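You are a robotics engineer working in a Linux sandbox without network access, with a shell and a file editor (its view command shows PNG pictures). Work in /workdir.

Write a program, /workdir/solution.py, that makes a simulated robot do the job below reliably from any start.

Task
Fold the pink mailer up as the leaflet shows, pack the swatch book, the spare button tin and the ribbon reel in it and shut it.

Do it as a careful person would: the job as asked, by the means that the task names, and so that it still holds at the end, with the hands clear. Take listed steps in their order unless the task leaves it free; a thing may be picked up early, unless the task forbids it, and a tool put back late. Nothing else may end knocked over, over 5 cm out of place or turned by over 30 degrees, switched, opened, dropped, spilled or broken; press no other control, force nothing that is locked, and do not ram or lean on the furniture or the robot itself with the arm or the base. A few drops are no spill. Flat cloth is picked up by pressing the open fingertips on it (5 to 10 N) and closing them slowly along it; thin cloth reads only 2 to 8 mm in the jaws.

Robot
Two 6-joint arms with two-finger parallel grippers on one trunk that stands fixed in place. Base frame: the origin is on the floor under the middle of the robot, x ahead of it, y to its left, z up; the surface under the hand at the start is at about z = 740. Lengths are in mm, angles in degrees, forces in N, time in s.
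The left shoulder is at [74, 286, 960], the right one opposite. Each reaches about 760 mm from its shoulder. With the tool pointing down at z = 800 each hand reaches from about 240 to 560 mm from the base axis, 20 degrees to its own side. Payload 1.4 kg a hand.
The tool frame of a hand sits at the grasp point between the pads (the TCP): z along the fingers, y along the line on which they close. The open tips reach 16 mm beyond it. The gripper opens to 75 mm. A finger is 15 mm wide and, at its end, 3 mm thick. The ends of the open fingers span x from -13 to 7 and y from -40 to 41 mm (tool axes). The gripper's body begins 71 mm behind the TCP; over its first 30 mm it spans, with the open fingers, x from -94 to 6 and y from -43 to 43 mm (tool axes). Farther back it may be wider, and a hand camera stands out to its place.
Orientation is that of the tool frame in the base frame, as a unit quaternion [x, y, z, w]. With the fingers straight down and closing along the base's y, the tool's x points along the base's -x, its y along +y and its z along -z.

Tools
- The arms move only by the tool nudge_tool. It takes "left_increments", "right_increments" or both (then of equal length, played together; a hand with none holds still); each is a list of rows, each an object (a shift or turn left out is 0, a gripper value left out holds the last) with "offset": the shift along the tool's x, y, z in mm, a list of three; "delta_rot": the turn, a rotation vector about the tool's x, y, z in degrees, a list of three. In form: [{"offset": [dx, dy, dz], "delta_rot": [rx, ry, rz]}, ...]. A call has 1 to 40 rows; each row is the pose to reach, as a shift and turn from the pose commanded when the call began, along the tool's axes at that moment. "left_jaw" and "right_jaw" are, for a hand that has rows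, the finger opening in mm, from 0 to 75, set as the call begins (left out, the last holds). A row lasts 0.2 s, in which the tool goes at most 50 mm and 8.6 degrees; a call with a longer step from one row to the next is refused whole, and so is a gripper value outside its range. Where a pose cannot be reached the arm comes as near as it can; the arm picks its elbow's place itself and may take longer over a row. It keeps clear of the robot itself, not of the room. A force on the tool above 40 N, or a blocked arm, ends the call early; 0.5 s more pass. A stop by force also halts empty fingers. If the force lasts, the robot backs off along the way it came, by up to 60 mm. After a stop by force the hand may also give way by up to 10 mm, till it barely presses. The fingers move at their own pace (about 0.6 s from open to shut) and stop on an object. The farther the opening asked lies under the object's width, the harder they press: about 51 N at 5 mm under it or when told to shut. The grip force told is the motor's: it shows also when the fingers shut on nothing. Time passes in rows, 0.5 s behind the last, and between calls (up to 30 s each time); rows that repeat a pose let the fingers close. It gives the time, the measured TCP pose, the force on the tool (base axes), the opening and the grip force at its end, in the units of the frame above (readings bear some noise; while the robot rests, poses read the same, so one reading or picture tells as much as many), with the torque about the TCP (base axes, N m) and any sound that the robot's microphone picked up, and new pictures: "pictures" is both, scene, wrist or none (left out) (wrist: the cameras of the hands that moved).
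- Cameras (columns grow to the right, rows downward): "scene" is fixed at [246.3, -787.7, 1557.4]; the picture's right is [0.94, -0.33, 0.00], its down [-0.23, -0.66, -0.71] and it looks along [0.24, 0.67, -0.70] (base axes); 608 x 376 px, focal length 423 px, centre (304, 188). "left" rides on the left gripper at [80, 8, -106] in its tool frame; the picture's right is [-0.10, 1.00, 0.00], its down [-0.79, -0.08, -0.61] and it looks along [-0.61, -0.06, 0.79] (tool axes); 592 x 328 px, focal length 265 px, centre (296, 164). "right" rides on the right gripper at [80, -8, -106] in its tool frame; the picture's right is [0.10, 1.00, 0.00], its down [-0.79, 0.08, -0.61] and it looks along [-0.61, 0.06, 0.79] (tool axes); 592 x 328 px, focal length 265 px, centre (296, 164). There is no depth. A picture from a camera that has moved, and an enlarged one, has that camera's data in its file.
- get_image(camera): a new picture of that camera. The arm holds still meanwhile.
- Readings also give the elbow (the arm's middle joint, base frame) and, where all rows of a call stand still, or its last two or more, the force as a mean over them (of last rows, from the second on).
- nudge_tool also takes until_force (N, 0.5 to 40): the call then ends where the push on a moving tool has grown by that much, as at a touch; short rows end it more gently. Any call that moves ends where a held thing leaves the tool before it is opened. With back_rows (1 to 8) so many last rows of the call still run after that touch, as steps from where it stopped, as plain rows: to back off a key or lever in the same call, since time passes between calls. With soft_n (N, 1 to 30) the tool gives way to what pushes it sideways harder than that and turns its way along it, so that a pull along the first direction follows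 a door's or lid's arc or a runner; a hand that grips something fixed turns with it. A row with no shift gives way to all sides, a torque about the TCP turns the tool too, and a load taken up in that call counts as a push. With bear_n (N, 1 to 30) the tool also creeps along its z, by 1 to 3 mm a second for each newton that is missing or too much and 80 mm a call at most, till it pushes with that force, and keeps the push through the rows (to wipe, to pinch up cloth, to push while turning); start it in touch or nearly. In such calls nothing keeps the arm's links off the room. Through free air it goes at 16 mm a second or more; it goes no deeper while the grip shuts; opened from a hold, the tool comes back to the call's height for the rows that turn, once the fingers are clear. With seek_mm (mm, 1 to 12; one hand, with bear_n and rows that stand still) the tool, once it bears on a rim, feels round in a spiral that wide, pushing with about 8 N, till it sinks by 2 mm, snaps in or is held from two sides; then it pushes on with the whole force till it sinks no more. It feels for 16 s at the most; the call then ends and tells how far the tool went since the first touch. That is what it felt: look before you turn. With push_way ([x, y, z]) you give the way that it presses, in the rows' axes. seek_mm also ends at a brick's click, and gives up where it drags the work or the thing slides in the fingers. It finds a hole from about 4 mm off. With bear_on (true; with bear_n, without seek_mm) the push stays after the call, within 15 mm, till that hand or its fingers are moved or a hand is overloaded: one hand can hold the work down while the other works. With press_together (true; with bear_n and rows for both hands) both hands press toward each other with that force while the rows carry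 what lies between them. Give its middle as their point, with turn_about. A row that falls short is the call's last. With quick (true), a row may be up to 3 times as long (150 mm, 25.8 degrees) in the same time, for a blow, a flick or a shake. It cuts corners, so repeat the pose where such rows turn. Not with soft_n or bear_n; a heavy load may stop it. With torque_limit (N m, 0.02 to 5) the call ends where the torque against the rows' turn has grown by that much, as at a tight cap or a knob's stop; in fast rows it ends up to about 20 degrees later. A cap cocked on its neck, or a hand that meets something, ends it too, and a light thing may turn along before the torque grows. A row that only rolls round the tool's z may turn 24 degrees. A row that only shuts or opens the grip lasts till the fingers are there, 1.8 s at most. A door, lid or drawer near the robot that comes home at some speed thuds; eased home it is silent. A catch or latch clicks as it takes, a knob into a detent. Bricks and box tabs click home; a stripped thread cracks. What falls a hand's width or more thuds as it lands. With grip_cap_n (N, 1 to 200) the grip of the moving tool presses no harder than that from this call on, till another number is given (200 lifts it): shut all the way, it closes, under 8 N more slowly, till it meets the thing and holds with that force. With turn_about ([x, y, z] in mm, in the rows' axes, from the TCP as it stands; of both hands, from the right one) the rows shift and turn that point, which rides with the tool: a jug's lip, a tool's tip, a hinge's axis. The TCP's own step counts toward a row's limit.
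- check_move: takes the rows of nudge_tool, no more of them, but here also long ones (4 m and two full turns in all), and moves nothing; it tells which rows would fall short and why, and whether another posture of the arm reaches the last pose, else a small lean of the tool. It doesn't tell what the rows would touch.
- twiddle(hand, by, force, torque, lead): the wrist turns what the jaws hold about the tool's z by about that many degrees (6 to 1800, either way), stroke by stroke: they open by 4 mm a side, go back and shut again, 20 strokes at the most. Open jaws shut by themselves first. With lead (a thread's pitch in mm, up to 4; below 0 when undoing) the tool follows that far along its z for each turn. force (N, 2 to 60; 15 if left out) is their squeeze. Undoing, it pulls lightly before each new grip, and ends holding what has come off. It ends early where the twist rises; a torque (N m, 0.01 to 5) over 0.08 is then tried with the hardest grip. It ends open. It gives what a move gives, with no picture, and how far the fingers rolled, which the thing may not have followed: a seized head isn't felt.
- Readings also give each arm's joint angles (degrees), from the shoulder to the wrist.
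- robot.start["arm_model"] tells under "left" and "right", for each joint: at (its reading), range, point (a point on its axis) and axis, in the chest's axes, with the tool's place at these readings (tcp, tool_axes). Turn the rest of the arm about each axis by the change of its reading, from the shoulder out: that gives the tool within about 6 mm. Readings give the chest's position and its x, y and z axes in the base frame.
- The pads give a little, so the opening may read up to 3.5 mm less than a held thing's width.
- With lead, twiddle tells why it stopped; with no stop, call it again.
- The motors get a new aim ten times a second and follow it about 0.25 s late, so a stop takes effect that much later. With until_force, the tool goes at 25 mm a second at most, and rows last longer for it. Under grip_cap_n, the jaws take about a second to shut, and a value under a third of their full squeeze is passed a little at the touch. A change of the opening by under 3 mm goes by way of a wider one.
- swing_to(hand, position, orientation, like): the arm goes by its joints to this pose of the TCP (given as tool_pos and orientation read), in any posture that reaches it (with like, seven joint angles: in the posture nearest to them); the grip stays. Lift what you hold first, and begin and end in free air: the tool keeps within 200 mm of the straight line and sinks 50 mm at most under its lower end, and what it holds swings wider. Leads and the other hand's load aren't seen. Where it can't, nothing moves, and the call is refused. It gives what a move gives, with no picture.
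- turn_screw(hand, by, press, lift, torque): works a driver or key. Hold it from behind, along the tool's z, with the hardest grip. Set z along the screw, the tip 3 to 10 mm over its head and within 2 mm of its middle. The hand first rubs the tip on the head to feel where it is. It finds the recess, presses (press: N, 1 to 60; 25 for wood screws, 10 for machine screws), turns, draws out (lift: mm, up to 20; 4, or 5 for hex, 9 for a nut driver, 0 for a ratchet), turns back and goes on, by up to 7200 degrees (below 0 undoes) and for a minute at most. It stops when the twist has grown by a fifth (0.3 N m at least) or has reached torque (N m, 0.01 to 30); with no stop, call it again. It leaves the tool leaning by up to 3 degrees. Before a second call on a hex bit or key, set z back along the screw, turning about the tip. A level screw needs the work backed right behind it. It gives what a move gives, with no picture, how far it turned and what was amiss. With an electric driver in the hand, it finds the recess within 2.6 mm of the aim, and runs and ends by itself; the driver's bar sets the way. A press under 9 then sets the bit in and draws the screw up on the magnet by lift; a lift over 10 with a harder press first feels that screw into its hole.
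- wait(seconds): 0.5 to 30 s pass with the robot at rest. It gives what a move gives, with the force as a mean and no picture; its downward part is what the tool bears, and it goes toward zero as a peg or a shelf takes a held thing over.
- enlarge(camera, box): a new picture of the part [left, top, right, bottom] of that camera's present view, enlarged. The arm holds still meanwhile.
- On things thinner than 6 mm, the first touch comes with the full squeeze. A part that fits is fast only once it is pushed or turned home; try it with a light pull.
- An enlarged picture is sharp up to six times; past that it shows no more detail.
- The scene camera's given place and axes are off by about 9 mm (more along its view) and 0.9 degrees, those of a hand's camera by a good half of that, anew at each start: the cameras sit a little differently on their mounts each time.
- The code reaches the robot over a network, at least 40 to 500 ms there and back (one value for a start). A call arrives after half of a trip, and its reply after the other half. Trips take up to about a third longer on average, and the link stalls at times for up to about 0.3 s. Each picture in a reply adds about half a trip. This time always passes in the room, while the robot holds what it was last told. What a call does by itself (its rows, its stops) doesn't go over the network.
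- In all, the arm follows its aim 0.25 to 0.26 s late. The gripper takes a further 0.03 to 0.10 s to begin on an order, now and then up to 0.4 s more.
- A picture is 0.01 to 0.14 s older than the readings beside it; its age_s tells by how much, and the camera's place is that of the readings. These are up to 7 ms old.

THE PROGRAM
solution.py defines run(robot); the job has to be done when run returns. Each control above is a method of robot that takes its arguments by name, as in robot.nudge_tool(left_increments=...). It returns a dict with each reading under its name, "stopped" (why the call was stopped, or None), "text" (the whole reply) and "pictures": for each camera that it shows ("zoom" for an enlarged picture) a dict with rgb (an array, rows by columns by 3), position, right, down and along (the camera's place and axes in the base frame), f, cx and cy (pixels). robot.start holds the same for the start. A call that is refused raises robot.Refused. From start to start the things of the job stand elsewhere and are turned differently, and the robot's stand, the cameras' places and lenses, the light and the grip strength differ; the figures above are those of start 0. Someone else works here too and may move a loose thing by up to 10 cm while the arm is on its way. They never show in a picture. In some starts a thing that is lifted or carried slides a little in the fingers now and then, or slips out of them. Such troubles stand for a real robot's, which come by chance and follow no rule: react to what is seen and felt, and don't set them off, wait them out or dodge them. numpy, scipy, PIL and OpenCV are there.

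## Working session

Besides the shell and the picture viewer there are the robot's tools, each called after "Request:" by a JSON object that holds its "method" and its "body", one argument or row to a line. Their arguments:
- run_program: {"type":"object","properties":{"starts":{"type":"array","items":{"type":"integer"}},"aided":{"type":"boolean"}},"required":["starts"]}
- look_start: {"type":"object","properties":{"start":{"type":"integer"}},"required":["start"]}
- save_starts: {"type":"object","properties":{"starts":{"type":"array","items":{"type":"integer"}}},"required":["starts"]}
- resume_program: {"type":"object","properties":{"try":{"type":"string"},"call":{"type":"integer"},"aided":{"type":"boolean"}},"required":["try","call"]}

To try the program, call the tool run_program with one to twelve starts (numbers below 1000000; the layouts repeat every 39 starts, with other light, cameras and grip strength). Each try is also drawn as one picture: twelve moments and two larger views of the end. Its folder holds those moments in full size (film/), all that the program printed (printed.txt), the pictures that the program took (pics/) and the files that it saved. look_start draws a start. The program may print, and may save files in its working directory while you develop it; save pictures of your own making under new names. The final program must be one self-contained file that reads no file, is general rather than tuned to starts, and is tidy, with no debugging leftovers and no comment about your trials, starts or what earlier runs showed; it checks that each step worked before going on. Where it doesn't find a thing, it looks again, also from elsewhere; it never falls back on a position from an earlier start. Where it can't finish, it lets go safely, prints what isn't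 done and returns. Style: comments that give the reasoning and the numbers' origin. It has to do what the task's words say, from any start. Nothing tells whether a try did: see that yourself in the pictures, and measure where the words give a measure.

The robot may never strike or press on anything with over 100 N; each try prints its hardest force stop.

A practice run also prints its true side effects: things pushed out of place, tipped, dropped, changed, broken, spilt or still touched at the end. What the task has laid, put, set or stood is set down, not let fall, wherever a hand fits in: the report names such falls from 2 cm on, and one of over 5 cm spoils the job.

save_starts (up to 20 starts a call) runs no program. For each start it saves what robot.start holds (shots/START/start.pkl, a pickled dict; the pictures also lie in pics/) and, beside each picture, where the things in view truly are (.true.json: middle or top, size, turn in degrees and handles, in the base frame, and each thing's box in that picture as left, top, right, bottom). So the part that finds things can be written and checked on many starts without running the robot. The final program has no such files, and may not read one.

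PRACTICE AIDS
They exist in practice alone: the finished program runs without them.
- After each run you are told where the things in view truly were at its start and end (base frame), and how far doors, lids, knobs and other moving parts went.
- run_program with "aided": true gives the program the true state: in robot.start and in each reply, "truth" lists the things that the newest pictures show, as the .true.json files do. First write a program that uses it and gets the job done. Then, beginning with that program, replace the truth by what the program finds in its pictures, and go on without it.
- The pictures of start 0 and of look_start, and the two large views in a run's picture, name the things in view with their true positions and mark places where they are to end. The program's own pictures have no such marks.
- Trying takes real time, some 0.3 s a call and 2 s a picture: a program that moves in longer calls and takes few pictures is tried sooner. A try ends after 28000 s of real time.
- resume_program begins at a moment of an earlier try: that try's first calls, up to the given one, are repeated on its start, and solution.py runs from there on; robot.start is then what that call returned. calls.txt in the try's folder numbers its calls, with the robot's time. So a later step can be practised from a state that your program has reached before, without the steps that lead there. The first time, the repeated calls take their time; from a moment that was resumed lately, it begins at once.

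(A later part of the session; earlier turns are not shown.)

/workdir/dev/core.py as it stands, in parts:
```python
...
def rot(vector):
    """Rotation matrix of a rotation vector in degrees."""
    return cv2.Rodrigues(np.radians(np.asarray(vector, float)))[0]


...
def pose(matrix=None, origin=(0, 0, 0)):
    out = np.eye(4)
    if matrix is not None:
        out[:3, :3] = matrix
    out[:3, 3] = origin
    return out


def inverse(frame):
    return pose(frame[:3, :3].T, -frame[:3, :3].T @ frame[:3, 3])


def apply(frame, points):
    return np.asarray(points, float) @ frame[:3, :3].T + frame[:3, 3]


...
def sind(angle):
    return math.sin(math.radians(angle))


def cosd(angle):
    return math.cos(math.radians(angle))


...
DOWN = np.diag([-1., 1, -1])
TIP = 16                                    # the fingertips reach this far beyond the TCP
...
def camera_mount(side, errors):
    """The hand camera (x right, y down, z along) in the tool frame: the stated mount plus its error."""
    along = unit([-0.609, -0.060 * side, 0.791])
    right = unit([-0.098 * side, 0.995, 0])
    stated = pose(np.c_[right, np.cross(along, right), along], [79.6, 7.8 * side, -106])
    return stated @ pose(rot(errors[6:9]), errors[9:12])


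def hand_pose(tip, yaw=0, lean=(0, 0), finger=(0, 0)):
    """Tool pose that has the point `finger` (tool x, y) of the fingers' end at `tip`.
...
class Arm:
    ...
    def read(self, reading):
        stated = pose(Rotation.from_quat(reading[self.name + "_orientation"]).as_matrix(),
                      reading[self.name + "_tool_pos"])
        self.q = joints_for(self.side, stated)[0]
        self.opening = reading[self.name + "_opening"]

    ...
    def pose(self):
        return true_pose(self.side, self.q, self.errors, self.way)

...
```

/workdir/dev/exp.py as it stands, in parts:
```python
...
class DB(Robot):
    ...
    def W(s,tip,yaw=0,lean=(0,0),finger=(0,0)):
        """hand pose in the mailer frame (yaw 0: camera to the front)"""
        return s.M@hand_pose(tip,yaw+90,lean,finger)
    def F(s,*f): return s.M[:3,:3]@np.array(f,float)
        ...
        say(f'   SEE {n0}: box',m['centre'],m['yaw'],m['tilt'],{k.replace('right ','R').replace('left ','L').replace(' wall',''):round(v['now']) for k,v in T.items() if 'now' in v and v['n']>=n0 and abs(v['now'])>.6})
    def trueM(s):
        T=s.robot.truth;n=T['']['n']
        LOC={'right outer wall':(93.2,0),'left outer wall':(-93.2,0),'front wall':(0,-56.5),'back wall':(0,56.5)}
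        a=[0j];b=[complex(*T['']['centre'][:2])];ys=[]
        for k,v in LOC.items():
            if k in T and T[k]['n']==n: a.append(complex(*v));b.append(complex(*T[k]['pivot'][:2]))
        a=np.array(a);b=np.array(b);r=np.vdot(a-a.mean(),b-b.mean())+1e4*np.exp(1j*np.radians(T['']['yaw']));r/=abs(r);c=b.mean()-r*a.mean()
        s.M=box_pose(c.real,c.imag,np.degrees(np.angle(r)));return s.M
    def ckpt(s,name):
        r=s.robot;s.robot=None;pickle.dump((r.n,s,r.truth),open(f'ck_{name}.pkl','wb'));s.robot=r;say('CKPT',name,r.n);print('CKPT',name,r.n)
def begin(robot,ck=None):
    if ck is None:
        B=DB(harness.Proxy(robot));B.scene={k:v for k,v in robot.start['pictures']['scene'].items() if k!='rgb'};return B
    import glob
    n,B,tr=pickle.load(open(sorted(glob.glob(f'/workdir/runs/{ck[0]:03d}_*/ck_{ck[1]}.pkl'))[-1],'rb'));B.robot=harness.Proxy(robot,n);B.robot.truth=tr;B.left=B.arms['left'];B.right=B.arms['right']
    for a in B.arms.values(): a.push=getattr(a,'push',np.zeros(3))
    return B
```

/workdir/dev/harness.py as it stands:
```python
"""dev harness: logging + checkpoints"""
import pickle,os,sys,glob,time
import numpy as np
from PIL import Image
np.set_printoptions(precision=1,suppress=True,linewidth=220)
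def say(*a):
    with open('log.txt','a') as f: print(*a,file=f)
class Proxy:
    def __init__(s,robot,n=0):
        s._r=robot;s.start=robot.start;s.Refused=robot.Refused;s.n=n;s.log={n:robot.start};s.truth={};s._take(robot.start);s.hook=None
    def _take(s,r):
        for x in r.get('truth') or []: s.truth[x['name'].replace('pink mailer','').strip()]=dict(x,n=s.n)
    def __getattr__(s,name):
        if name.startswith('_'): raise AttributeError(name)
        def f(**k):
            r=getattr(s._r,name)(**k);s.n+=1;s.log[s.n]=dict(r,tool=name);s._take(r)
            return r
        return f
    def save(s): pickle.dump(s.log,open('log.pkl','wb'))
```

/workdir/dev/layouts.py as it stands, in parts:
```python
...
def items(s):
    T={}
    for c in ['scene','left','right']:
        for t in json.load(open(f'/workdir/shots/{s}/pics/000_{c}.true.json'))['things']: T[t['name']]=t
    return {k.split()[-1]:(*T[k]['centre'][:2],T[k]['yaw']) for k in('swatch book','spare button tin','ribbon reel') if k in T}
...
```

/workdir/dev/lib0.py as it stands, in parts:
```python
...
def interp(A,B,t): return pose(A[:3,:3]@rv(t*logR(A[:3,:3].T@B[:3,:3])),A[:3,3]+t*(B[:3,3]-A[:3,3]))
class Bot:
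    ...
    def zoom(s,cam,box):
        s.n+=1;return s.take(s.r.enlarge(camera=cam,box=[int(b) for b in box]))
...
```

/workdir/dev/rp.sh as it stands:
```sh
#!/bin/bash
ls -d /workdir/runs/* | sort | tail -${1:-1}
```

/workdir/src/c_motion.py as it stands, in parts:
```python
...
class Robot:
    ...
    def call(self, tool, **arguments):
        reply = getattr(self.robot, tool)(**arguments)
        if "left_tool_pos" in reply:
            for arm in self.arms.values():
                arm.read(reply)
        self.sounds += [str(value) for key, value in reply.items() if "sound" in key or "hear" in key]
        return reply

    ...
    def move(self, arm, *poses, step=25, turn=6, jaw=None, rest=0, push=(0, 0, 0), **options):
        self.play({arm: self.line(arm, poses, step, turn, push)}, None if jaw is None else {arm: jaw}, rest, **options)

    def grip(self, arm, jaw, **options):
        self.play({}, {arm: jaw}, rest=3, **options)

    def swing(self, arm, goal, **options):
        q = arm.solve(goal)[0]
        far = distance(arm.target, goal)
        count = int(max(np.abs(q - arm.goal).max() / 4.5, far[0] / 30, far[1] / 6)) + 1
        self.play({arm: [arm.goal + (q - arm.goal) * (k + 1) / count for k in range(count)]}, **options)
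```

```bash
cd /workdir
cat > solution.py <<'E'
import sys
sys.path.insert(0,'/workdir/dev')
from exp import *
def run(robot):
    B=begin(robot,(15,'cal'))
    try: go(B)
    finally: B.robot.save()
def go(B):
    L,R=B.left,B.right;W=B.W;F=B.F
    B.grip(L,0);B.grip(R,30)
    H=lambda y,z:W((-30,y,z),-60,(-15,25))
    B.swing(L,H(-38,80))
    B.move(L,H(-38,8));B.move(L,H(-38,2),step=8,push=F(0,0,-16))
    G=B.M@pose(rot([0,0,-90]),(45,-56.5,0))
    P=lambda r,z,l=6,roll=3,yaw=4:G@hand_pose((r,0,z),yaw+90,(l,roll),(-6.5,-15))
    f=lambda r,z:G[:3,:3]@[r,0,z]
    see=lambda:B.see((0,-60,30),150)
    B.swing(R,P(82,100))
    B.move(R,P(81,20));B.move(R,P(81,-1),step=5,push=f(0,-1.5))
    B.move(R,P(72,-1),step=4,push=f(-5,-1))
    B.move(R,P(72,9),step=4,push=f(-5,1.5));see()
    B.move(R,P(72,9,6,-22),step=4,turn=4,push=f(-5,1.5));see()
    B.move(R,P(72,9,15,-22,-12),P(72,9,40,-22,-12),step=4,turn=4,push=f(-5,1.5));see()
    B.move(R,P(58,14,45,-10,-5),step=4,push=f(-2,3));see()
    if B.robot.truth['front wall']['now']<5: return
    A=lambda t:P(58*cosd(t)+2*sind(t),58*sind(t)-2*cosd(t),np.interp(t,[45,150],[45,10]),0,0)
    B.move(R,A(25),step=4,push=f(-2,3));see()
    def arc(a,b):
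        for t in np.linspace(a,b,int(abs(a-b)/15)+2)[1:]:
            k=3 if b>a else 0
            B.move(R,A(t),step=8,push=f(-k*sind(t),k*cosd(t)))
    arc(25,80);see();arc(80,25);see()
    B.move(L,H(-38,20));B.move(L,H(35,20));B.move(L,H(35,2),step=8,push=F(0,0,-16))
    B.ckpt('under')
    cur=25
    for top in(110,135,160,178):
        B.tag=f'to{top}'
        arc(cur,top);see()
        cur=top/2-15
        B.move(R,*[A(t) for t in np.arange(top,cur-1,-10)],step=10);see()
    B.call('wait',seconds=30);see()
    arc(cur,178);B.call('wait',seconds=20);see()
    B.move(R,*[A(t) for t in np.arange(top,cur-1,-10)],step=10);see()
    B.call('wait',seconds=30);see()
E
```

```text
(no output)
```

Request:
{"method": "resume_program", "body": {
  "try": "runs/015_start16",
  "call": 60,
  "aided": true
}}

```text
start 16: the program ran to its end; ended at 172 s after 17 calls; force stops 0; side effects: mailer is still touched; picture: runs/023_start16/film.png
truly, at the start (base frame, mm): pink mailer middle [399.0, 109.0, 741.0], turned -14.0 degrees; swatch book middle [300.0, 452.0, 748.0], turned 52.0 degrees; pink mailer inside top [400.0, 113.0, 743.0], turned -14.0 degrees; spare button tin middle [408.0, -145.0, 748.0], turned -2.0 degrees; ribbon reel middle [335.0, -71.0, 748.0], turned -163.0 degrees; pink mailer left front ear middle [264.0, 49.0, 741.0], turned to -0.0 degrees (shut 90.0, open 0.0); pink mailer front wall middle [376.0, 19.0, 741.0], turned to 0.0 degrees (shut 90.0, open 0.0); pink mailer left back ear middle [309.0, 226.0, 741.0], turned to 0.0 degrees (shut 90.0, open 0.0); pink mailer left lid wing middle [338.0, 314.0, 741.0], turned to 0.0 degrees (shut 90.0, open 0.0); pink mailer left outer wall middle [273.0, 141.0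, 741.0], turned to -0.0 degrees (shut 90.0, open 0.0); pink mailer left wall top middle [234.0, 151.0, 741.0], turned to 0.0 degrees (shut 90.0, open 0.0); pink mailer back wall middle [421.0, 200.0, 741.0], turned to -0.0 degrees (shut 90.0, open 0.0); pink mailer left inner wall middle [196.0, 161.0, 741.0], turned to 0.0 degrees (shut 90.0, open 0.0); pink mailer lid middle [444.0, 288.0, 741.0], turned to -0.0 degrees (shut 90.0, open 0.0); pink mailer right front ear middle [488.0, -8.0, 741.0], turned to -0.0 degrees (shut 90.0, open 0.0); pink mailer tuck flap middle [465.0, 373.0, 741.0], turned to -0.0 degrees (shut 90.0, open 0.0)
truly, at the end (base frame, mm): pink mailer middle [399.0, 109.0, 741.0], turned -14.0 degrees; swatch book middle [300.0, 452.0, 748.0], turned 52.0 degrees; pink mailer inside top [400.0, 113.0, 743.0], turned -14.0 degrees; spare button tin middle [408.0, -145.0, 748.0], turned -2.0 degrees; ribbon reel middle [335.0, -71.0, 748.0], turned -163.0 degrees; pink mailer front wall middle [376.0, 19.0, 742.0], turned to 0.9 degrees (shut 90.0, open 0.0); pink mailer right front ear middle [488.0, -8.0, 742.0], turned to 0.0 degrees (shut 90.0, open 0.0); pink mailer left outer wall middle [273.0, 141.0, 741.0], turned to 0.0 degrees (shut 90.0, open 0.0); pink mailer left front ear middle [265.0, 49.0, 742.0], turned to 0.0 degrees (shut 90.0, open 0.0); pink mailer back wall middle [421.0, 200.0, 742.0], turned to -0.0 degrees (shut 90.0, open 0.0); pink mailer left wall top middle [234.0, 151.0, 742.0], turned to -0.0 degrees (shut 90.0, open 0.0); pink mailer left back ear middle [309.0, 226.0, 741.0], turned to 0.0 degrees (shut 90.0, open 0.0); pink mailer right outer wall middle [525.0, 77.0, 742.0], turned to 0.0 degrees (shut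 90.0, open 0.0); pink mailer right wall top middle [563.0, 68.0, 742.0], turned to -0.0 degrees (shut 90.0, open 0.0); pink mailer left inner wall middle [196.0, 160.0, 742.0], turned to -0.0 degrees (shut 90.0, open 0.0); pink mailer right back ear middle [533.0, 170.0, 742.0], turned to -0.0 degrees (shut 90.0, open 0.0)
truly, parts that move: pink mailer left front ear turns from 90 (shut) to 0 (open) degrees: -0 at the start, -0 to -0 on the way, 0 at the end; pink mailer front wall turns from 90 (shut) to 0 (open) degrees: 0 at the start, 0 to 2.7 on the way, 0.9 at the end; pink mailer left back ear turns from 90 (shut) to 0 (open) degrees: 0 at the start, 0 to 0 on the way, 0 at the end; pink mailer left lid wing turns from 90 (shut) to 0 (open) degrees: 0 at the start, 0 to 0 on the way, 0 at the end; pink mailer left outer wall turns from 90 (shut) to 0 (open) degrees: -0 at the start, -0 to -0 on the way, 0 at the end; pink mailer left wall top turns from 90 (shut) to 0 (open) degrees: 0 at the start, 0 to 0 on the way, -0 at the end; pink mailer back wall turns from 90 (shut) to 0 (open) degrees: -0 at the start, -0 to -0 on the way, -0 at the end; pink mailer left inner wall turns from 90 (shut) to 0 (open) degrees: 0 at the start, 0 to 0 on the way, -0 at the end
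```

```bash
cd /workdir; cat $(dev/rp.sh)/log.txt | tail -n +9| grep -B1 SEE | grep -v '^--' | cut -c1-150
```

```text
[70]  r tip[  39.5 -111.2    7.3] off[ 1.9  2.8 -3.7] F[0.1 4.2 2.2] Fr[ 0.7 -4.6 -1.7] o30.4 
   SEE 71: box [399.0, 109.0, 741.0] -14.0 0 {'front': 3}
[72]  r tip[ 46.2 -71.1  25.6] off[ 8.4 42.9 17.9] F[-0.2 -0.3  1.5] Fr[ 0.2  0.1 -0.1] o30.0 
   SEE 73: box [399.0, 109.0, 741.0] -14.0 0 {'front': 1}
[74]  r tip[ 44.4 -88.5  47.3] off[ 4.5 27.2 29.3] F[ 0.3  1.  -0.4] Fr[-0.8 -0.3  0.8] o30.0 
   SEE 75: box [399.0, 109.0, 741.0] -14.0 0 {'front': 1}
[76]  r tip[ 46.7 -83.8  50.4] off[ 7.7 19.4 26.2] F[-0.2  0.1 -0. ] Fr[-1.1 -1.2  0.6] o30.0 
   SEE 77: box [399.0, 109.0, 741.0] -14.0 0 {'front': 1}
```

```bash
cd /workdir; python3 - <<'E'
s=open('solution.py').read()
s=s.replace("""    B.swing(L,H(-38,80))
    B.move(L,H(-38,8));B.move(L,H(-38,2),step=8,push=F(0,0,-16))
""","""    B.swing(L,H(72,80))
    B.move(L,H(72,8));B.move(L,H(72,2),step=8,push=F(0,0,-16))
""")
s=s.replace("f(-5,-1)","f(-3.5,-1)").replace("P(72,9","P(72,16").replace("f(-5,1.5)","f(-3.5,.7)")
s=s.replace("""B.move(R,P(58,14,45,-10,-5),step=4,push=f(-2,3));see()
    if B.robot.truth['front wall']['now']<5: return
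""","""B.move(R,P(56,16,45,-10,-5),step=4,push=f(-1,.5));see()
    if B.robot.truth['front wall']['now']<1.5: return
    B.move(L,H(72,25));B.move(L,H(-38,35));B.move(L,H(-38,2),step=6,push=F(0,0,-16));see()
""")
open('solution.py','w').write(s)
E
```

```text
(no output)
```

Request:
{"method": "resume_program", "body": {
  "try": "runs/015_start16",
  "call": 60,
  "aided": true
}}

```text
start 16: the program ran to its end; ended at 171 s after 17 calls; force stops 0; side effects: mailer back is still touched; picture: runs/024_start16/film.png
truly, at the start (base frame, mm): pink mailer middle [399.0, 109.0, 741.0], turned -14.0 degrees; swatch book middle [300.0, 452.0, 748.0], turned 52.0 degrees; pink mailer inside top [400.0, 113.0, 743.0], turned -14.0 degrees; spare button tin middle [408.0, -145.0, 748.0], turned -2.0 degrees; ribbon reel middle [335.0, -71.0, 748.0], turned -163.0 degrees; pink mailer left front ear middle [264.0, 49.0, 741.0], turned to -0.0 degrees (shut 90.0, open 0.0); pink mailer front wall middle [376.0, 19.0, 741.0], turned to 0.0 degrees (shut 90.0, open 0.0); pink mailer left back ear middle [309.0, 226.0, 741.0], turned to 0.0 degrees (shut 90.0, open 0.0); pink mailer left lid wing middle [338.0, 314.0, 741.0], turned to 0.0 degrees (shut 90.0, open 0.0); pink mailer left outer wall middle [273.0, 141.0, 741.0], turned to -0.0 degrees (shut 90.0, open 0.0); pink mailer left wall top middle [234.0, 151.0, 741.0], turned to 0.0 degrees (shut 90.0, open 0.0); pink mailer back wall middle [421.0, 200.0, 741.0], turned to -0.0 degrees (shut 90.0, open 0.0); pink mailer left inner wall middle [196.0, 161.0, 741.0], turned to 0.0 degrees (shut 90.0, open 0.0); pink mailer lid middle [444.0, 288.0, 741.0], turned to -0.0 degrees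 (shut 90.0, open 0.0); pink mailer right front ear middle [488.0, -8.0, 741.0], turned to -0.0 degrees (shut 90.0, open 0.0); pink mailer tuck flap middle [465.0, 373.0, 741.0], turned to -0.0 degrees (shut 90.0, open 0.0)
truly, at the end (base frame, mm): pink mailer middle [399.0, 109.0, 742.0], turned -14.0 degrees; swatch book middle [300.0, 452.0, 748.0], turned 52.0 degrees; pink mailer inside top [400.0, 113.0, 743.0], turned -14.0 degrees; spare button tin middle [408.0, -145.0, 748.0], turned -2.0 degrees; ribbon reel middle [335.0, -71.0, 748.0], turned -163.0 degrees; pink mailer back wall middle [421.0, 200.0, 741.0], turned to 0.0 degrees (shut 90.0, open 0.0); pink mailer front wall middle [376.0, 19.0, 742.0], turned to 1.1 degrees (shut 90.0, open 0.0); pink mailer left back ear middle [309.0, 226.0, 742.0], turned to 0.1 degrees (shut 90.0, open 0.0); pink mailer right front ear middle [488.0, -8.0, 742.0], turned to -0.0 degrees (shut 90.0, open 0.0); pink mailer lid middle [444.0, 288.0, 741.0], turned to 0.0 degrees (shut 90.0, open 0.0); pink mailer left outer wall middle [273.0, 141.0, 742.0], turned to 0.4 degrees (shut 90.0, open 0.0); pink mailer left lid wing middle [338.0, 314.0, 742.0], turned to 0.1 degrees (shut 90.0, open 0.0); pink mailer right outer wall middle [525.0, 77.0, 742.0], turned to 0.2 degrees (shut 90.0, open 0.0); pink mailer right back ear middle [533.0, 170.0, 741.0], turned to 0.0 degrees (shut 90.0, open 0.0); pink mailer left wall top middle [234.0, 151.0, 742.0], turned to -0.0 degrees (shut 90.0, open 0.0); pink mailer left front ear middle [265.0, 49.0, 742.0], turned to 0.0 degrees (shut 90.0, open 0.0)
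truly, parts that move: pink mailer left front ear turns from 90 (shut) to 0 (open) degrees: -0 at the start, -0 to -0 on the way, 0 at the end; pink mailer front wall turns from 90 (shut) to 0 (open) degrees: 0 at the start, 0 to 1.1 on the way, 1.1 at the end; pink mailer left back ear turns from 90 (shut) to 0 (open) degrees: 0 at the start, 0 to 0.1 on the way, 0.1 at the end; pink mailer left lid wing turns from 90 (shut) to 0 (open) degrees: 0 at the start, 0 to 0.1 on the way, 0.1 at the end; pink mailer left outer wall turns from 90 (shut) to 0 (open) degrees: -0 at the start, -0 to 0.4 on the way, 0.4 at the end; pink mailer left wall top turns from 90 (shut) to 0 (open) degrees: 0 at the start, 0 to 0 on the way, -0 at the end; pink mailer back wall turns from 90 (shut) to 0 (open) degrees: -0 at the start, -0 to 3 on the way, 0 at the end; pink mailer left inner wall turns from 90 (shut) to 0 (open) degrees: 0 at the start, 0 to 0 on the way, -0 at the end
```

```bash
cd /workdir; cat $(dev/rp.sh)/log.txt | tail -n +9| grep -B1 SEE | grep -v '^--' | cut -c1-150
```

```text
[70]  r tip[  39.7 -111.5   14.4] off[ 2.2  2.6 -3.5] F[0.2 2.9 1.1] Fr[-0.8 -4.4 -1.3] o30.3 
   SEE 71: box [399.0, 109.0, 744.0] -14.0 3 {'front': 1, 'back': 3}
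[72]  r tip[ 42.2 -85.2  25.2] off[ 4.4 28.7 10.5] F[0.2 0.2 0.7] Fr[-0.4  0.9  0. ] o30.0 
   SEE 73: box [399.0, 109.0, 742.0] -14.0 0 {'front': 1}
[74]  r tip[ 42.1 -98.5  43.1] off[ 2.2 17.2 18.1] F[ 0.4  1.4 -0.7] Fr[0.1 0.8 1.3] o30.0 
   SEE 75: box [399.0, 109.0, 742.0] -14.0 0 {'front': 1}
[76]  r tip[ 40.5 -94.7  33. ] off[1.6 6.5 6.9] F[-0.2 -0.2  0.1] Fr[-0.8 -0.7  0.6] o30.0 
   SEE 77: box [399.0, 109.0, 742.0] -14.0 0 {'front': 1}
```

```bash
cd /workdir; cat > solution.py <<'E'
import sys
sys.path.insert(0,'/workdir/dev')
from exp import *
def run(robot):
    B=begin(robot,(15,'cal'))
    try: go(B)
    finally: B.robot.save()
def go(B):
    L,R=B.left,B.right;W=B.W;F=B.F
    B.grip(L,0);B.grip(R,30)
    H=lambda y,z:W((0,y,z),-60,(-15,25))
    B.swing(L,H(72,80))
    B.move(L,H(72,8));B.move(L,H(72,2),step=8,push=F(0,0,-16))
    G=B.M@pose(rot([0,0,-90]),(45,-56.5,0))
    f=lambda r,z:G[:3,:3]@[r,0,z]
    def P(r,z,l=6,roll=3,yaw=4,c=-6.5):
        A=rot([0,l,0])@rot([-roll,0,0])@rot([0,0,yaw+90])@DOWN if yaw is not None else None
        return G@pose(A,np.array([r,0,z])-A@[c,-15,TIP])
    def Q(r,z,A,c):
        A=A@rot([0,0,90])@DOWN
        return G@pose(A,np.array([r,0,z])-A@[c,-15,TIP])
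    Y=lambda a:rot([0,0,a]);Ln=lambda a:rot([0,a,0]);S=lambda a:rot([-a,0,0])
    V={'spin':(-6.5,3.5,16,[Ln(6)@S(3)@Y(4)]+[S(-a)@Ln(6)@S(3)@Y(4) for a in(6,12,18,24)]+[Y(-15)@S(-24)@Ln(6)@S(3)@Y(4),Ln(35)@Y(-15)@S(-24)@Ln(6)@S(3)@Y(4)]),
       'spin5N':(-6.5,5,9,[Ln(3)@S(1)@Y(8)]+[S(-a)@Ln(3)@S(1)@Y(8) for a in(8,16)]+[Y(-18)@S(-16)@Ln(3)@S(1)@Y(8),Ln(38)@Y(-18)@S(-16)@Ln(3)@S(1)@Y(8)]),
       'holo':(-6.5,3.5,14,[Ln(2)@Y(28),Ln(17)@Y(28),Ln(32)@Y(28),Y(-20)@Ln(32)@Y(28),Y(-40)@Ln(32)@Y(28)]),
       'flush':(0,3.5,14,[Ln(0),Ln(15),Ln(30),Ln(45)]),
       'holo2':(6,3.5,14,[Ln(2)@Y(-28),Ln(17)@Y(-28),Ln(32)@Y(-28),Y(20)@Ln(32)@Y(-28),Y(40)@Ln(32)@Y(-28)]),
       'spin2':(6,4.5,12,[Ln(3)@S(-1)@Y(-8)]+[S(a)@Ln(3)@S(-1)@Y(-8) for a in(8,16)]+[Y(18)@S(16)@Ln(3)@S(-1)@Y(-8),Ln(38)@Y(18)@S(16)@Ln(3)@S(-1)@Y(-8)]),
       }
    B.swing(R,P(82,100))
    for name,(c,N,h,As) in V.items():
        out=[]
        try:
            B.move(R,Q(81,20,As[0],c));B.move(R,Q(81,-1,As[0],c),step=5,push=f(0,-1.5))
            B.move(R,Q(72,-1,As[0],c),step=4,push=f(-N,-1))
            for A in As:
                B.move(R,Q(72,h,A,c),step=4,turn=4,push=f(-N,.7));p=apply(inverse(G)@R.pose,[c,-15,TIP]);out.append(p[[0,2]].round(0).tolist())
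                if p[0]<55: break
            B.move(R,Q(60,18,A,c),step=5);B.see((0,-60,30),150)
        except Trouble as e: out.append(str(e)[:60]);R.push=np.zeros(3)
        say('RES',name,out,'tilt',B.robot.truth['']['tilt'],B.robot.truth['front wall']['now'])
        B.move(R,Q(90,20,A,c),step=10);B.move(R,P(85,30),P(50,30));B.move(R,P(50,2),step=8,push=f(0,-4));B.move(R,P(50,30),P(85,30))
E
```

```text
(no output)
```

Request:
{"method": "resume_program", "body": {
  "try": "runs/015_start16",
  "call": 60,
  "aided": true
}}

```text
start 16: the program ran to its end; ended at 269 s after 71 calls; force stops 0; side effects: mailer back is still touched; picture: runs/025_start16/film.png
truly, at the start (base frame, mm): pink mailer middle [399.0, 109.0, 741.0], turned -14.0 degrees; swatch book middle [300.0, 452.0, 748.0], turned 52.0 degrees; pink mailer inside top [400.0, 113.0, 743.0], turned -14.0 degrees; spare button tin middle [408.0, -145.0, 748.0], turned -2.0 degrees; ribbon reel middle [335.0, -71.0, 748.0], turned -163.0 degrees; pink mailer left front ear middle [264.0, 49.0, 741.0], turned to -0.0 degrees (shut 90.0, open 0.0); pink mailer front wall middle [376.0, 19.0, 741.0], turned to 0.0 degrees (shut 90.0, open 0.0); pink mailer left back ear middle [309.0, 226.0, 741.0], turned to 0.0 degrees (shut 90.0, open 0.0); pink mailer left lid wing middle [338.0, 314.0, 741.0], turned to 0.0 degrees (shut 90.0, open 0.0); pink mailer left outer wall middle [273.0, 141.0, 741.0], turned to -0.0 degrees (shut 90.0, open 0.0); pink mailer left wall top middle [234.0, 151.0, 741.0], turned to 0.0 degrees (shut 90.0, open 0.0); pink mailer back wall middle [421.0, 200.0, 741.0], turned to -0.0 degrees (shut 90.0, open 0.0); pink mailer left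 inner wall middle [196.0, 161.0, 741.0], turned to 0.0 degrees (shut 90.0, open 0.0); pink mailer lid middle [444.0, 288.0, 741.0], turned to -0.0 degrees (shut 90.0, open 0.0); pink mailer right front ear middle [488.0, -8.0, 741.0], turned to -0.0 degrees (shut 90.0, open 0.0); pink mailer tuck flap middle [465.0, 373.0, 741.0], turned to -0.0 degrees (shut 90.0, open 0.0)
truly, at the end (base frame, mm): pink mailer middle [399.0, 109.0, 742.0], turned -14.0 degrees; swatch book middle [300.0, 452.0, 748.0], turned 52.0 degrees; pink mailer inside top [400.0, 113.0, 743.0], turned -14.0 degrees; spare button tin middle [408.0, -145.0, 748.0], turned -2.0 degrees; ribbon reel middle [335.0, -71.0, 748.0], turned -163.0 degrees; pink mailer back wall middle [422.0, 199.0, 741.0], turned to 0.0 degrees (shut 90.0, open 0.0); pink mailer front wall middle [376.0, 19.0, 742.0], turned to -0.0 degrees (shut 90.0, open 0.0); pink mailer right front ear middle [488.0, -8.0, 742.0], turned to 0.0 degrees (shut 90.0, open 0.0); pink mailer lid middle [444.0, 288.0, 741.0], turned to 0.0 degrees (shut 90.0, open 0.0); pink mailer left back ear middle [310.0, 226.0, 742.0], turned to 0.1 degrees (shut 90.0, open 0.0); pink mailer right back ear middle [533.0, 170.0, 742.0], turned to 0.0 degrees (shut 90.0, open 0.0); pink mailer left lid wing middle [338.0, 314.0, 742.0], turned to 0.1 degrees (shut 90.0, open 0.0); pink mailer left outer wall middle [273.0, 141.0, 742.0], turned to 0.3 degrees (shut 90.0, open 0.0); pink mailer right lid wing middle [550.0, 261.0, 742.0], turned to 0.1 degrees (shut 90.0, open 0.0); pink mailer left front ear middle [265.0, 48.0, 742.0], turned to 0.0 degrees (shut 90.0, open 0.0); pink mailer right outer wall middle [525.0, 77.0, 742.0], turned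 to 0.3 degrees (shut 90.0, open 0.0)
truly, parts that move: pink mailer left front ear turns from 90 (shut) to 0 (open) degrees: -0 at the start, -0 to -0 on the way, 0 at the end; pink mailer front wall turns from 90 (shut) to 0 (open) degrees: 0 at the start, -0.1 to 1.3 on the way, -0 at the end; pink mailer left back ear turns from 90 (shut) to 0 (open) degrees: 0 at the start, 0 to 0.1 on the way, 0.1 at the end; pink mailer left lid wing turns from 90 (shut) to 0 (open) degrees: 0 at the start, 0 to 0.1 on the way, 0.1 at the end; pink mailer left outer wall turns from 90 (shut) to 0 (open) degrees: -0 at the start, -0 to 0.3 on the way, 0.3 at the end; pink mailer left wall top turns from 90 (shut) to 0 (open) degrees: 0 at the start, 0 to 0 on the way, -0 at the end; pink mailer back wall turns from 90 (shut) to 0 (open) degrees: -0 at the start, -0 to 3.3 on the way, 0 at the end; pink mailer left inner wall turns from 90 (shut) to 0 (open) degrees: 0 at the start, 0 to 0 on the way, 0 at the end
```

```bash
cd /workdir; grep RES $(dev/rp.sh)/log.txt | cut -c1-250
```

```text
RES spin [[69.0, 13.0], [70.0, 14.0], [70.0, 14.0], [46.0, 24.0]] tilt 0 1.1
RES spin5N [[69.0, 6.0], [42.0, 14.0]] tilt 0 0.3
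RES holo [[49.0, 16.0]] tilt 0 -0.0
RES flush [[47.0, 18.0]] tilt 0 -0.1
RES holo2 [[48.0, 19.0]] tilt 0 -0.0
RES spin2 [[69.0, 10.0], [40.0, 24.0]] tilt 0 0.9
```

```bash
cd /workdir; python3 - <<'E'
s=open('dev/exp.py').read()
s=s.replace("    def trueM(","""    def zoom(s,arm,p,w=50):
        u=apply(inverse(camera_mount(arm.side,arm.errors)),p);u=u[:2]/u[2]*264.8+[296,164]
        return s.call('enlarge',camera=arm.name,box=[int(u[0]-w),int(u[1]-w*.55),int(u[0]+w),int(u[1]+w*.55)])
    def trueM(""")
open('dev/exp.py','w').write(s)
s=open('solution.py').read()
a=s.index("    V={");s=s[:a]+'''    B.ckpt('hold')
    B.swing(R,P(82,100))
    for A,N in((Ln(8),4),(Ln(0),4),(Ln(30),4)):
        c=0;z=lambda:B.zoom(R,[6,-15,16],40)
        B.move(R,Q(81,20,A,c));B.move(R,Q(81,-1,A,c),step=5,push=f(0,-1.5));z()
        B.move(R,Q(72,-1,A,c),step=4,push=f(-N,-1));z()
        B.move(R,Q(72,5,A,c),step=4,push=f(-N,.3));z()
        B.move(R,Q(72,15,A,c),step=4,push=f(-N,.7));z()
        B.move(R,Q(90,20,A,c),step=10);B.move(R,P(85,30),P(50,30));B.move(R,P(50,2),step=8,push=f(0,-4));B.move(R,P(50,30),P(85,30))
'''
open('solution.py','w').write(s)
E
```

```text
(no output)
```

Request:
{"method": "resume_program", "body": {
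  "try": "runs/015_start16",
  "call": 60,
  "aided": true
}}

```text
start 16: the program ran to its end; ended at 206 s after 45 calls; force stops 0; side effects: mailer back is still touched; picture: runs/026_start16/film.png
truly, at the start (base frame, mm): pink mailer middle [399.0, 109.0, 741.0], turned -14.0 degrees; swatch book middle [300.0, 452.0, 748.0], turned 52.0 degrees; pink mailer inside top [400.0, 113.0, 743.0], turned -14.0 degrees; spare button tin middle [408.0, -145.0, 748.0], turned -2.0 degrees; ribbon reel middle [335.0, -71.0, 748.0], turned -163.0 degrees; pink mailer left front ear middle [264.0, 49.0, 741.0], turned to -0.0 degrees (shut 90.0, open 0.0); pink mailer front wall middle [376.0, 19.0, 741.0], turned to 0.0 degrees (shut 90.0, open 0.0); pink mailer left back ear middle [309.0, 226.0, 741.0], turned to 0.0 degrees (shut 90.0, open 0.0); pink mailer left lid wing middle [338.0, 314.0, 741.0], turned to 0.0 degrees (shut 90.0, open 0.0); pink mailer left outer wall middle [273.0, 141.0, 741.0], turned to -0.0 degrees (shut 90.0, open 0.0); pink mailer left wall top middle [234.0, 151.0, 741.0], turned to 0.0 degrees (shut 90.0, open 0.0); pink mailer back wall middle [421.0, 200.0, 741.0], turned to -0.0 degrees (shut 90.0, open 0.0); pink mailer left inner wall middle [196.0, 161.0, 741.0], turned to 0.0 degrees (shut 90.0, open 0.0); pink mailer lid middle [444.0, 288.0, 741.0], turned to -0.0 degrees (shut 90.0, open 0.0); pink mailer right front ear middle [488.0, -8.0, 741.0], turned to -0.0 degrees (shut 90.0, open 0.0); pink mailer tuck flap middle [465.0, 373.0, 741.0], turned to -0.0 degrees (shut 90.0, open 0.0)
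truly, at the end (base frame, mm): pink mailer middle [399.0, 109.0, 742.0], turned -14.0 degrees; swatch book middle [300.0, 452.0, 748.0], turned 52.0 degrees; pink mailer inside top [400.0, 113.0, 743.0], turned -14.0 degrees; spare button tin middle [408.0, -145.0, 748.0], turned -2.0 degrees; ribbon reel middle [335.0, -71.0, 748.0], turned -163.0 degrees; pink mailer back wall middle [422.0, 199.0, 741.0], turned to 0.0 degrees (shut 90.0, open 0.0); pink mailer front wall middle [376.0, 19.0, 742.0], turned to -0.1 degrees (shut 90.0, open 0.0); pink mailer right front ear middle [488.0, -8.0, 742.0], turned to 0.0 degrees (shut 90.0, open 0.0); pink mailer lid middle [444.0, 288.0, 741.0], turned to 0.0 degrees (shut 90.0, open 0.0); pink mailer left back ear middle [309.0, 226.0, 742.0], turned to 0.0 degrees (shut 90.0, open 0.0); pink mailer right back ear middle [533.0, 170.0, 742.0], turned to 0.0 degrees (shut 90.0, open 0.0); pink mailer left lid wing middle [338.0, 314.0, 742.0], turned to 0.1 degrees (shut 90.0, open 0.0); pink mailer left outer wall middle [273.0, 141.0, 742.0], turned to 0.2 degrees (shut 90.0, open 0.0); pink mailer right lid wing middle [550.0, 261.0, 742.0], turned to 0.0 degrees (shut 90.0, open 0.0); pink mailer right outer wall middle [525.0, 77.0, 742.0], turned to 0.1 degrees (shut 90.0, open 0.0); pink mailer left front ear middle [265.0, 49.0, 742.0], turned to 0.0 degrees (shut 90.0, open 0.0)
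truly, parts that move: pink mailer left front ear turns from 90 (shut) to 0 (open) degrees: -0 at the start, -0 to -0 on the way, 0 at the end; pink mailer front wall turns from 90 (shut) to 0 (open) degrees: 0 at the start, -0.1 to 1.1 on the way, -0.1 at the end; pink mailer left back ear turns from 90 (shut) to 0 (open) degrees: 0 at the start, 0 to 0 on the way, 0 at the end; pink mailer left lid wing turns from 90 (shut) to 0 (open) degrees: 0 at the start, 0 to 0.1 on the way, 0.1 at the end; pink mailer left outer wall turns from 90 (shut) to 0 (open) degrees: -0 at the start, -0 to 0.2 on the way, 0.2 at the end; pink mailer left wall top turns from 90 (shut) to 0 (open) degrees: 0 at the start, 0 to 0 on the way, -0 at the end; pink mailer back wall turns from 90 (shut) to 0 (open) degrees: -0 at the start, -0 to 2.7 on the way, 0 at the end; pink mailer left inner wall turns from 90 (shut) to 0 (open) degrees: 0 at the start, 0 to 0 on the way, 0 at the end
CKPT hold 65
```

```bash
cd /workdir; python3 dev/show.py -c 4 -s .7 l
```

```text
['69 zoom', '71 zoom', '73 zoom', '75 zoom', '82 zoom', '84 zoom', '86 zoom', '88 zoom', '95 zoom', '97 zoom', '99 zoom', '101 zoom']
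```

View /workdir/dev/a.png

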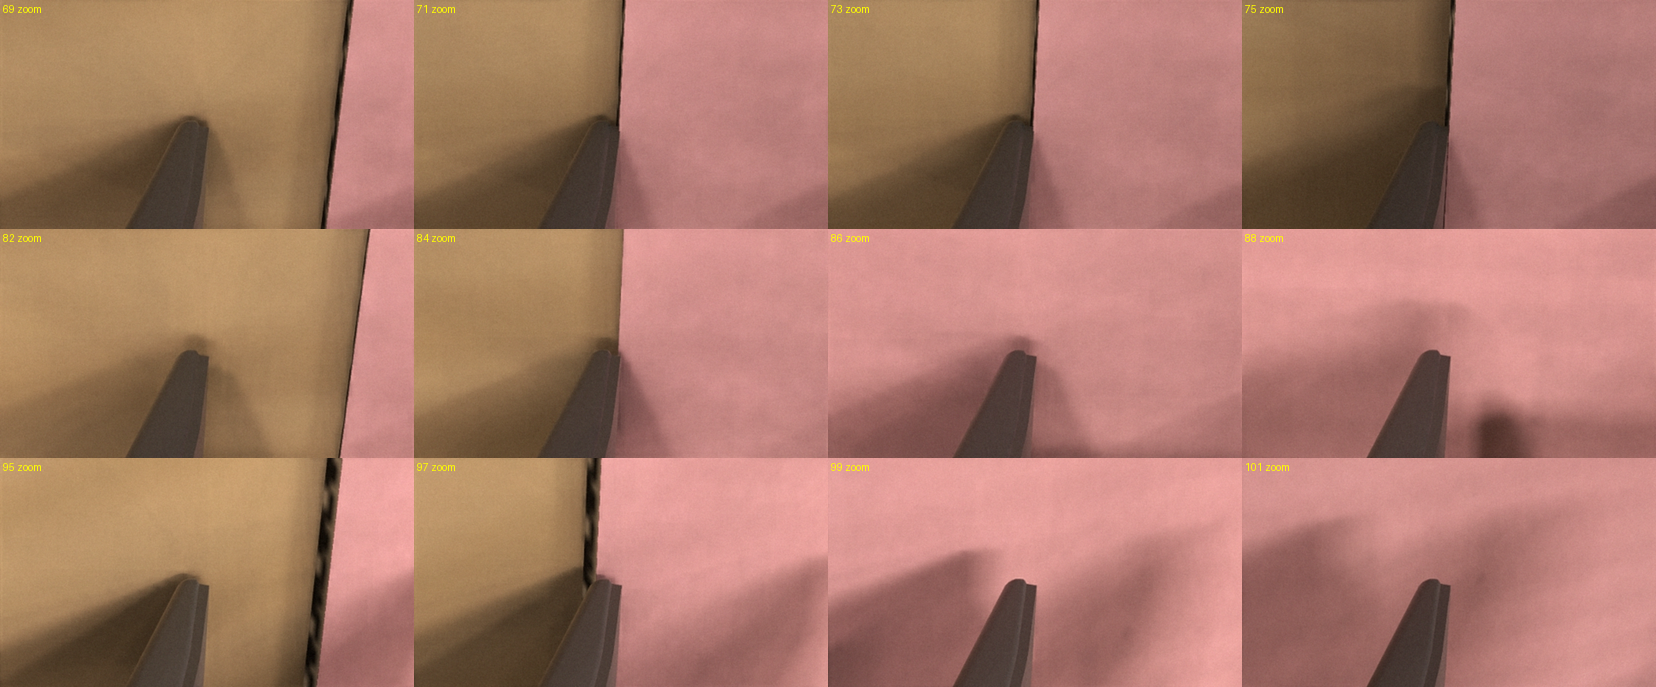

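```bash
cd /workdir; cat > solution.py <<'E'
import sys
sys.path.insert(0,'/workdir/dev')
from exp import *
def run(robot):
    B=begin(robot,(26,'hold'))
    try: go(B)
    finally: B.robot.save()
def go(B):
    L,R=B.left,B.right;W=B.W;F=B.F
    B.grip(R,70)
    G=B.M@pose(rot([0,0,-90]),(45,-56.5,0))
    f=lambda r,z:G[:3,:3]@[r,0,z]
    def Q(r,z,A,c):
        A=A@rot([0,0,90])@DOWN
        return G@pose(A,np.array([r,0,z])-A@[c,-35,TIP])
    Y=lambda a:rot([0,0,a]);Ln=lambda a:rot([0,a,0]);S=lambda a:rot([-a,0,0])
    P=lambda r,z:Q(r,z,Ln(8),0)
    def spin(l,y,s,sg=1):
        A0=Ln(l)@S(sg)@Y(y*sg);A1=S(-s*sg)@A0;A2=Y(-(y+10)*sg)@A1
        return [A0,A1,A2,Ln(42-l)@A2]
    V={'spin':(-6.5,3.5,16,spin(8,4,22)),
       'spin5':(-6.5,4,12,spin(5,4,16)),
       'holo':(-6.5,3.5,14,[Ln(6)@Y(28),Ln(36)@Y(28),Y(-40)@Ln(36)@Y(28)]),
       'flush':(0,3.5,14,[Ln(4),Ln(15),Ln(30),Ln(45)]),
       'spin2':(6,3.5,16,spin(8,4,22,-1)),
       'spin12':(-6.5,2.5,16,spin(12,4,25)),
       }
    B.swing(R,P(82,100))
    for name,(c,N,h,As) in V.items():
        out=[]
        try:
            B.move(R,Q(81,20,As[0],c));B.move(R,Q(81,-1,As[0],c),step=5,push=f(0,-1.5))
            B.move(R,Q(72,-1,As[0],c),step=4,push=f(-N,-1))
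            for A in As:
                B.move(R,Q(72,h,A,c),step=4,turn=4,push=f(-N,.7));p=apply(inverse(G)@R.pose,[c,-35,TIP]);out.append(p[[0,2]].round(0).tolist())
            B.move(R,Q(58,18,A,c),step=5);B.zoom(R,[6,-35,16],80)
        except Trouble as e: out.append(str(e)[:60]);R.push=np.zeros(3)
        say('RES',name,out,'tilt',B.robot.truth['']['tilt'],B.robot.truth['front wall']['now'])
        B.move(R,Q(90,20,A,c),step=10);B.move(R,P(85,30),P(60,30));B.move(R,P(60,2),step=8,push=f(0,-4));B.move(R,P(60,30),P(85,30))
E
```

```text
(no output)
```

Request:
{"method": "resume_program", "body": {
  "try": "runs/026_start16",
  "call": 65,
  "aided": true
}}

```text
start 16: the program crashed; ended at 259 s after 58 calls; force stops 0; side effects: mailer back is still touched; picture: runs/027_start16/film.png
truly, at the start (base frame, mm): pink mailer middle [399.0, 109.0, 741.0], turned -14.0 degrees; swatch book middle [300.0, 452.0, 748.0], turned 52.0 degrees; pink mailer inside top [400.0, 113.0, 743.0], turned -14.0 degrees; spare button tin middle [408.0, -145.0, 748.0], turned -2.0 degrees; ribbon reel middle [335.0, -71.0, 748.0], turned -163.0 degrees; pink mailer left front ear middle [264.0, 49.0, 741.0], turned to -0.0 degrees (shut 90.0, open 0.0); pink mailer front wall middle [376.0, 19.0, 741.0], turned to 0.0 degrees (shut 90.0, open 0.0); pink mailer left back ear middle [309.0, 226.0, 741.0], turned to 0.0 degrees (shut 90.0, open 0.0); pink mailer left lid wing middle [338.0, 314.0, 741.0], turned to 0.0 degrees (shut 90.0, open 0.0); pink mailer left outer wall middle [273.0, 141.0, 741.0], turned to -0.0 degrees (shut 90.0, open 0.0); pink mailer left wall top middle [234.0, 151.0, 741.0], turned to 0.0 degrees (shut 90.0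, open 0.0); pink mailer back wall middle [421.0, 200.0, 741.0], turned to -0.0 degrees (shut 90.0, open 0.0); pink mailer left inner wall middle [196.0, 161.0, 741.0], turned to 0.0 degrees (shut 90.0, open 0.0); pink mailer lid middle [444.0, 288.0, 741.0], turned to -0.0 degrees (shut 90.0, open 0.0); pink mailer right front ear middle [488.0, -8.0, 741.0], turned to -0.0 degrees (shut 90.0, open 0.0); pink mailer tuck flap middle [465.0, 373.0, 741.0], turned to -0.0 degrees (shut 90.0, open 0.0)
truly, at the end (base frame, mm): pink mailer middle [399.0, 109.0, 742.0], turned -14.0 degrees; swatch book middle [300.0, 452.0, 748.0], turned 52.0 degrees; pink mailer inside top [400.0, 113.0, 743.0], turned -14.0 degrees; spare button tin middle [408.0, -145.0, 748.0], turned -2.0 degrees; ribbon reel middle [335.0, -71.0, 748.0], turned -163.0 degrees; pink mailer back wall middle [422.0, 199.0, 741.0], turned to 0.1 degrees (shut 90.0, open 0.0); pink mailer front wall middle [376.0, 19.0, 742.0], turned to 0.8 degrees (shut 90.0, open 0.0); pink mailer right front ear middle [488.0, -8.0, 742.0], turned to 0.0 degrees (shut 90.0, open 0.0); pink mailer lid middle [444.0, 288.0, 742.0], turned to 0.1 degrees (shut 90.0, open 0.0); pink mailer left back ear middle [310.0, 226.0, 742.0], turned to 0.1 degrees (shut 90.0, open 0.0); pink mailer right outer wall middle [525.0, 77.0, 742.0], turned to 0.3 degrees (shut 90.0, open 0.0); pink mailer right back ear middle [533.0, 170.0, 742.0], turned to 0.0 degrees (shut 90.0, open 0.0); pink mailer left lid wing middle [338.0, 314.0, 742.0], turned to 0.1 degrees (shut 90.0, open 0.0); pink mailer left outer wall middle [273.0, 141.0, 742.0], turned to 0.3 degrees (shut 90.0, open 0.0); pink mailer right wall top middle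 [564.0, 68.0, 742.0], turned to -0.0 degrees (shut 90.0, open 0.0); pink mailer right lid wing middle [550.0, 261.0, 742.0], turned to 0.1 degrees (shut 90.0, open 0.0)
truly, parts that move: pink mailer left front ear turns from 90 (shut) to 0 (open) degrees: -0 at the start, -0 to -0 on the way, 0 at the end; pink mailer front wall turns from 90 (shut) to 0 (open) degrees: 0 at the start, -0.2 to 1.5 on the way, 0.8 at the end; pink mailer left back ear turns from 90 (shut) to 0 (open) degrees: 0 at the start, 0 to 0.1 on the way, 0.1 at the end; pink mailer left lid wing turns from 90 (shut) to 0 (open) degrees: 0 at the start, 0 to 0.1 on the way, 0.1 at the end; pink mailer left outer wall turns from 90 (shut) to 0 (open) degrees: -0 at the start, -0 to 0.4 on the way, 0.3 at the end; pink mailer left wall top turns from 90 (shut) to 0 (open) degrees: 0 at the start, 0 to 0 on the way, -0 at the end; pink mailer back wall turns from 90 (shut) to 0 (open) degrees: -0 at the start, -0 to 3.9 on the way, 0.1 at the end; pink mailer left inner wall turns from 90 (shut) to 0 (open) degrees: 0 at the start, 0 to 0 on the way, 0 at the end
Traceback (most recent call last):
  File "solution.py", line 6, in run
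    try: go(B)
         ~~^^^
  File "solution.py", line 39, in go
    B.move(R,Q(90,20,A,c),step=10);B.move(R,P(85,30),P(60,30));B.move(R,P(60,2),step=8,push=f(0,-4));B.move(R,P(60,30),P(85,30))
    ~~~~~~^^^^^^^^^^^^^^^^^^^^^^^^
  File "/workdir/dev/core.py", line 284, in move
    self.play({arm: self.line(arm, poses, step, turn, push)}, None if jaw is None else {arm: jaw}, rest, **options)
                    ~~~~~~~~~^^^^^^^^^^^^^^^^^^^^^^^^^^^^^^
  File "/workdir/dev/core.py", line 254, in line
    raise Trouble(f"the {arm.name} hand cannot reach {np.round(goal[:3, 3])}")
core.Trouble: the right hand cannot reach [422. -12. 778.]
```

```bash
cd /workdir; grep RES $(dev/rp.sh)/log.txt | cut -c1-250;python3 dev/show.py -c 3 -s .6 l
```

```text
RES spin [[70.0, 12.0], [45.0, 21.0], [41.0, 27.0], [52.0, 29.0]] tilt 0 1.1
RES spin5 [[69.0, 8.0], [70.0, 10.0], [70.0, 15.0], [70.0, 11.0]] tilt 4 1.5
RES holo [[48.0, 18.0], [53.0, 24.0], [50.0, 28.0]] tilt 0 -0.2
RES flush [[69.0, 10.0], [69.0, 12.0], [69.0, 12.0], [59.0, 20.0]] tilt 0 1.0
RES spin2 [[69.0, 14.0], [49.0, 24.0], 'the right hand cannot reach [426.   5. 774.]'] tilt 0 0.8
['76 zoom', '89 zoom', '101 zoom', '114 zoom']
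```

View /workdir/dev/a.png

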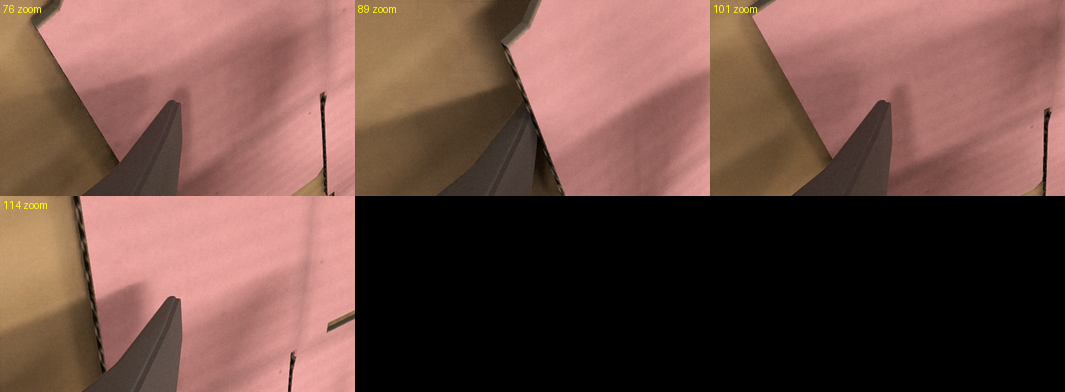

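```bash
cd /workdir
python3 - <<'E'
s=open('solution.py').read()
a=s.index("    V={");s=s[:a]+'''    V={'a':(-6.5,4,12,spin(5,4,16)),
       'b':(-6.5,4,14,spin(5,4,22)),
       'c':(-6.5,3,12,spin(5,4,16)),
       'd':(-6.5,3,14,spin(8,6,20)),
       'e':(6,3.5,12,spin(5,4,14,-1)[:3]),
       'f':(0,3.5,12,[Ln(5),Ln(45)]),
       }
    B.swing(R,P(82,100))
    for name,(c,N,h,As) in V.items():
        out=[]
        try:
            A=Ln(6)
            B.move(R,Q(81,20,A,c));B.move(R,Q(79,-1,A,c),step=5,push=f(0,-1.5))
            B.move(R,Q(72,-1,A,c),step=4,push=f(-3,-1))
            B.move(R,Q(72,18,A,c),step=4,push=f(-3,.7));B.move(R,Q(72,1,A,c),step=3,push=f(-3,0))
            B.move(R,Q(77,2,A,c),step=5);B.zoom(R,[6,-35,16],80);out.append(B.robot.truth['front wall']['now'])
            B.move(R,Q(77,-1,As[0],c),step=5,push=f(0,-1.5))
            B.move(R,Q(72,-1,As[0],c),step=4,push=f(-N,-1))
            for A in As:
                B.move(R,Q(72,h,A,c),step=4,turn=4,push=f(-N,.7));p=apply(inverse(G)@R.pose,[c,-35,TIP]);out.append(p[[0,2]].round(0).tolist())
            B.move(R,Q(60,18,A,c),step=5);B.zoom(R,[6,-35,16],80)
        except Trouble as e: out.append(str(e)[:60]);R.push=np.zeros(3)
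        say('RES',name,out,'tilt',B.robot.truth['']['tilt'],B.robot.truth['front wall']['now'])
        B.move(R,P(90,18),step=10);B.move(R,P(85,30),P(60,30));B.move(R,P(60,2),step=8,push=f(0,-4));B.move(R,P(60,30),P(85,30))
'''
open('solution.py','w').write(s)
E
```

```text
(no output)
```

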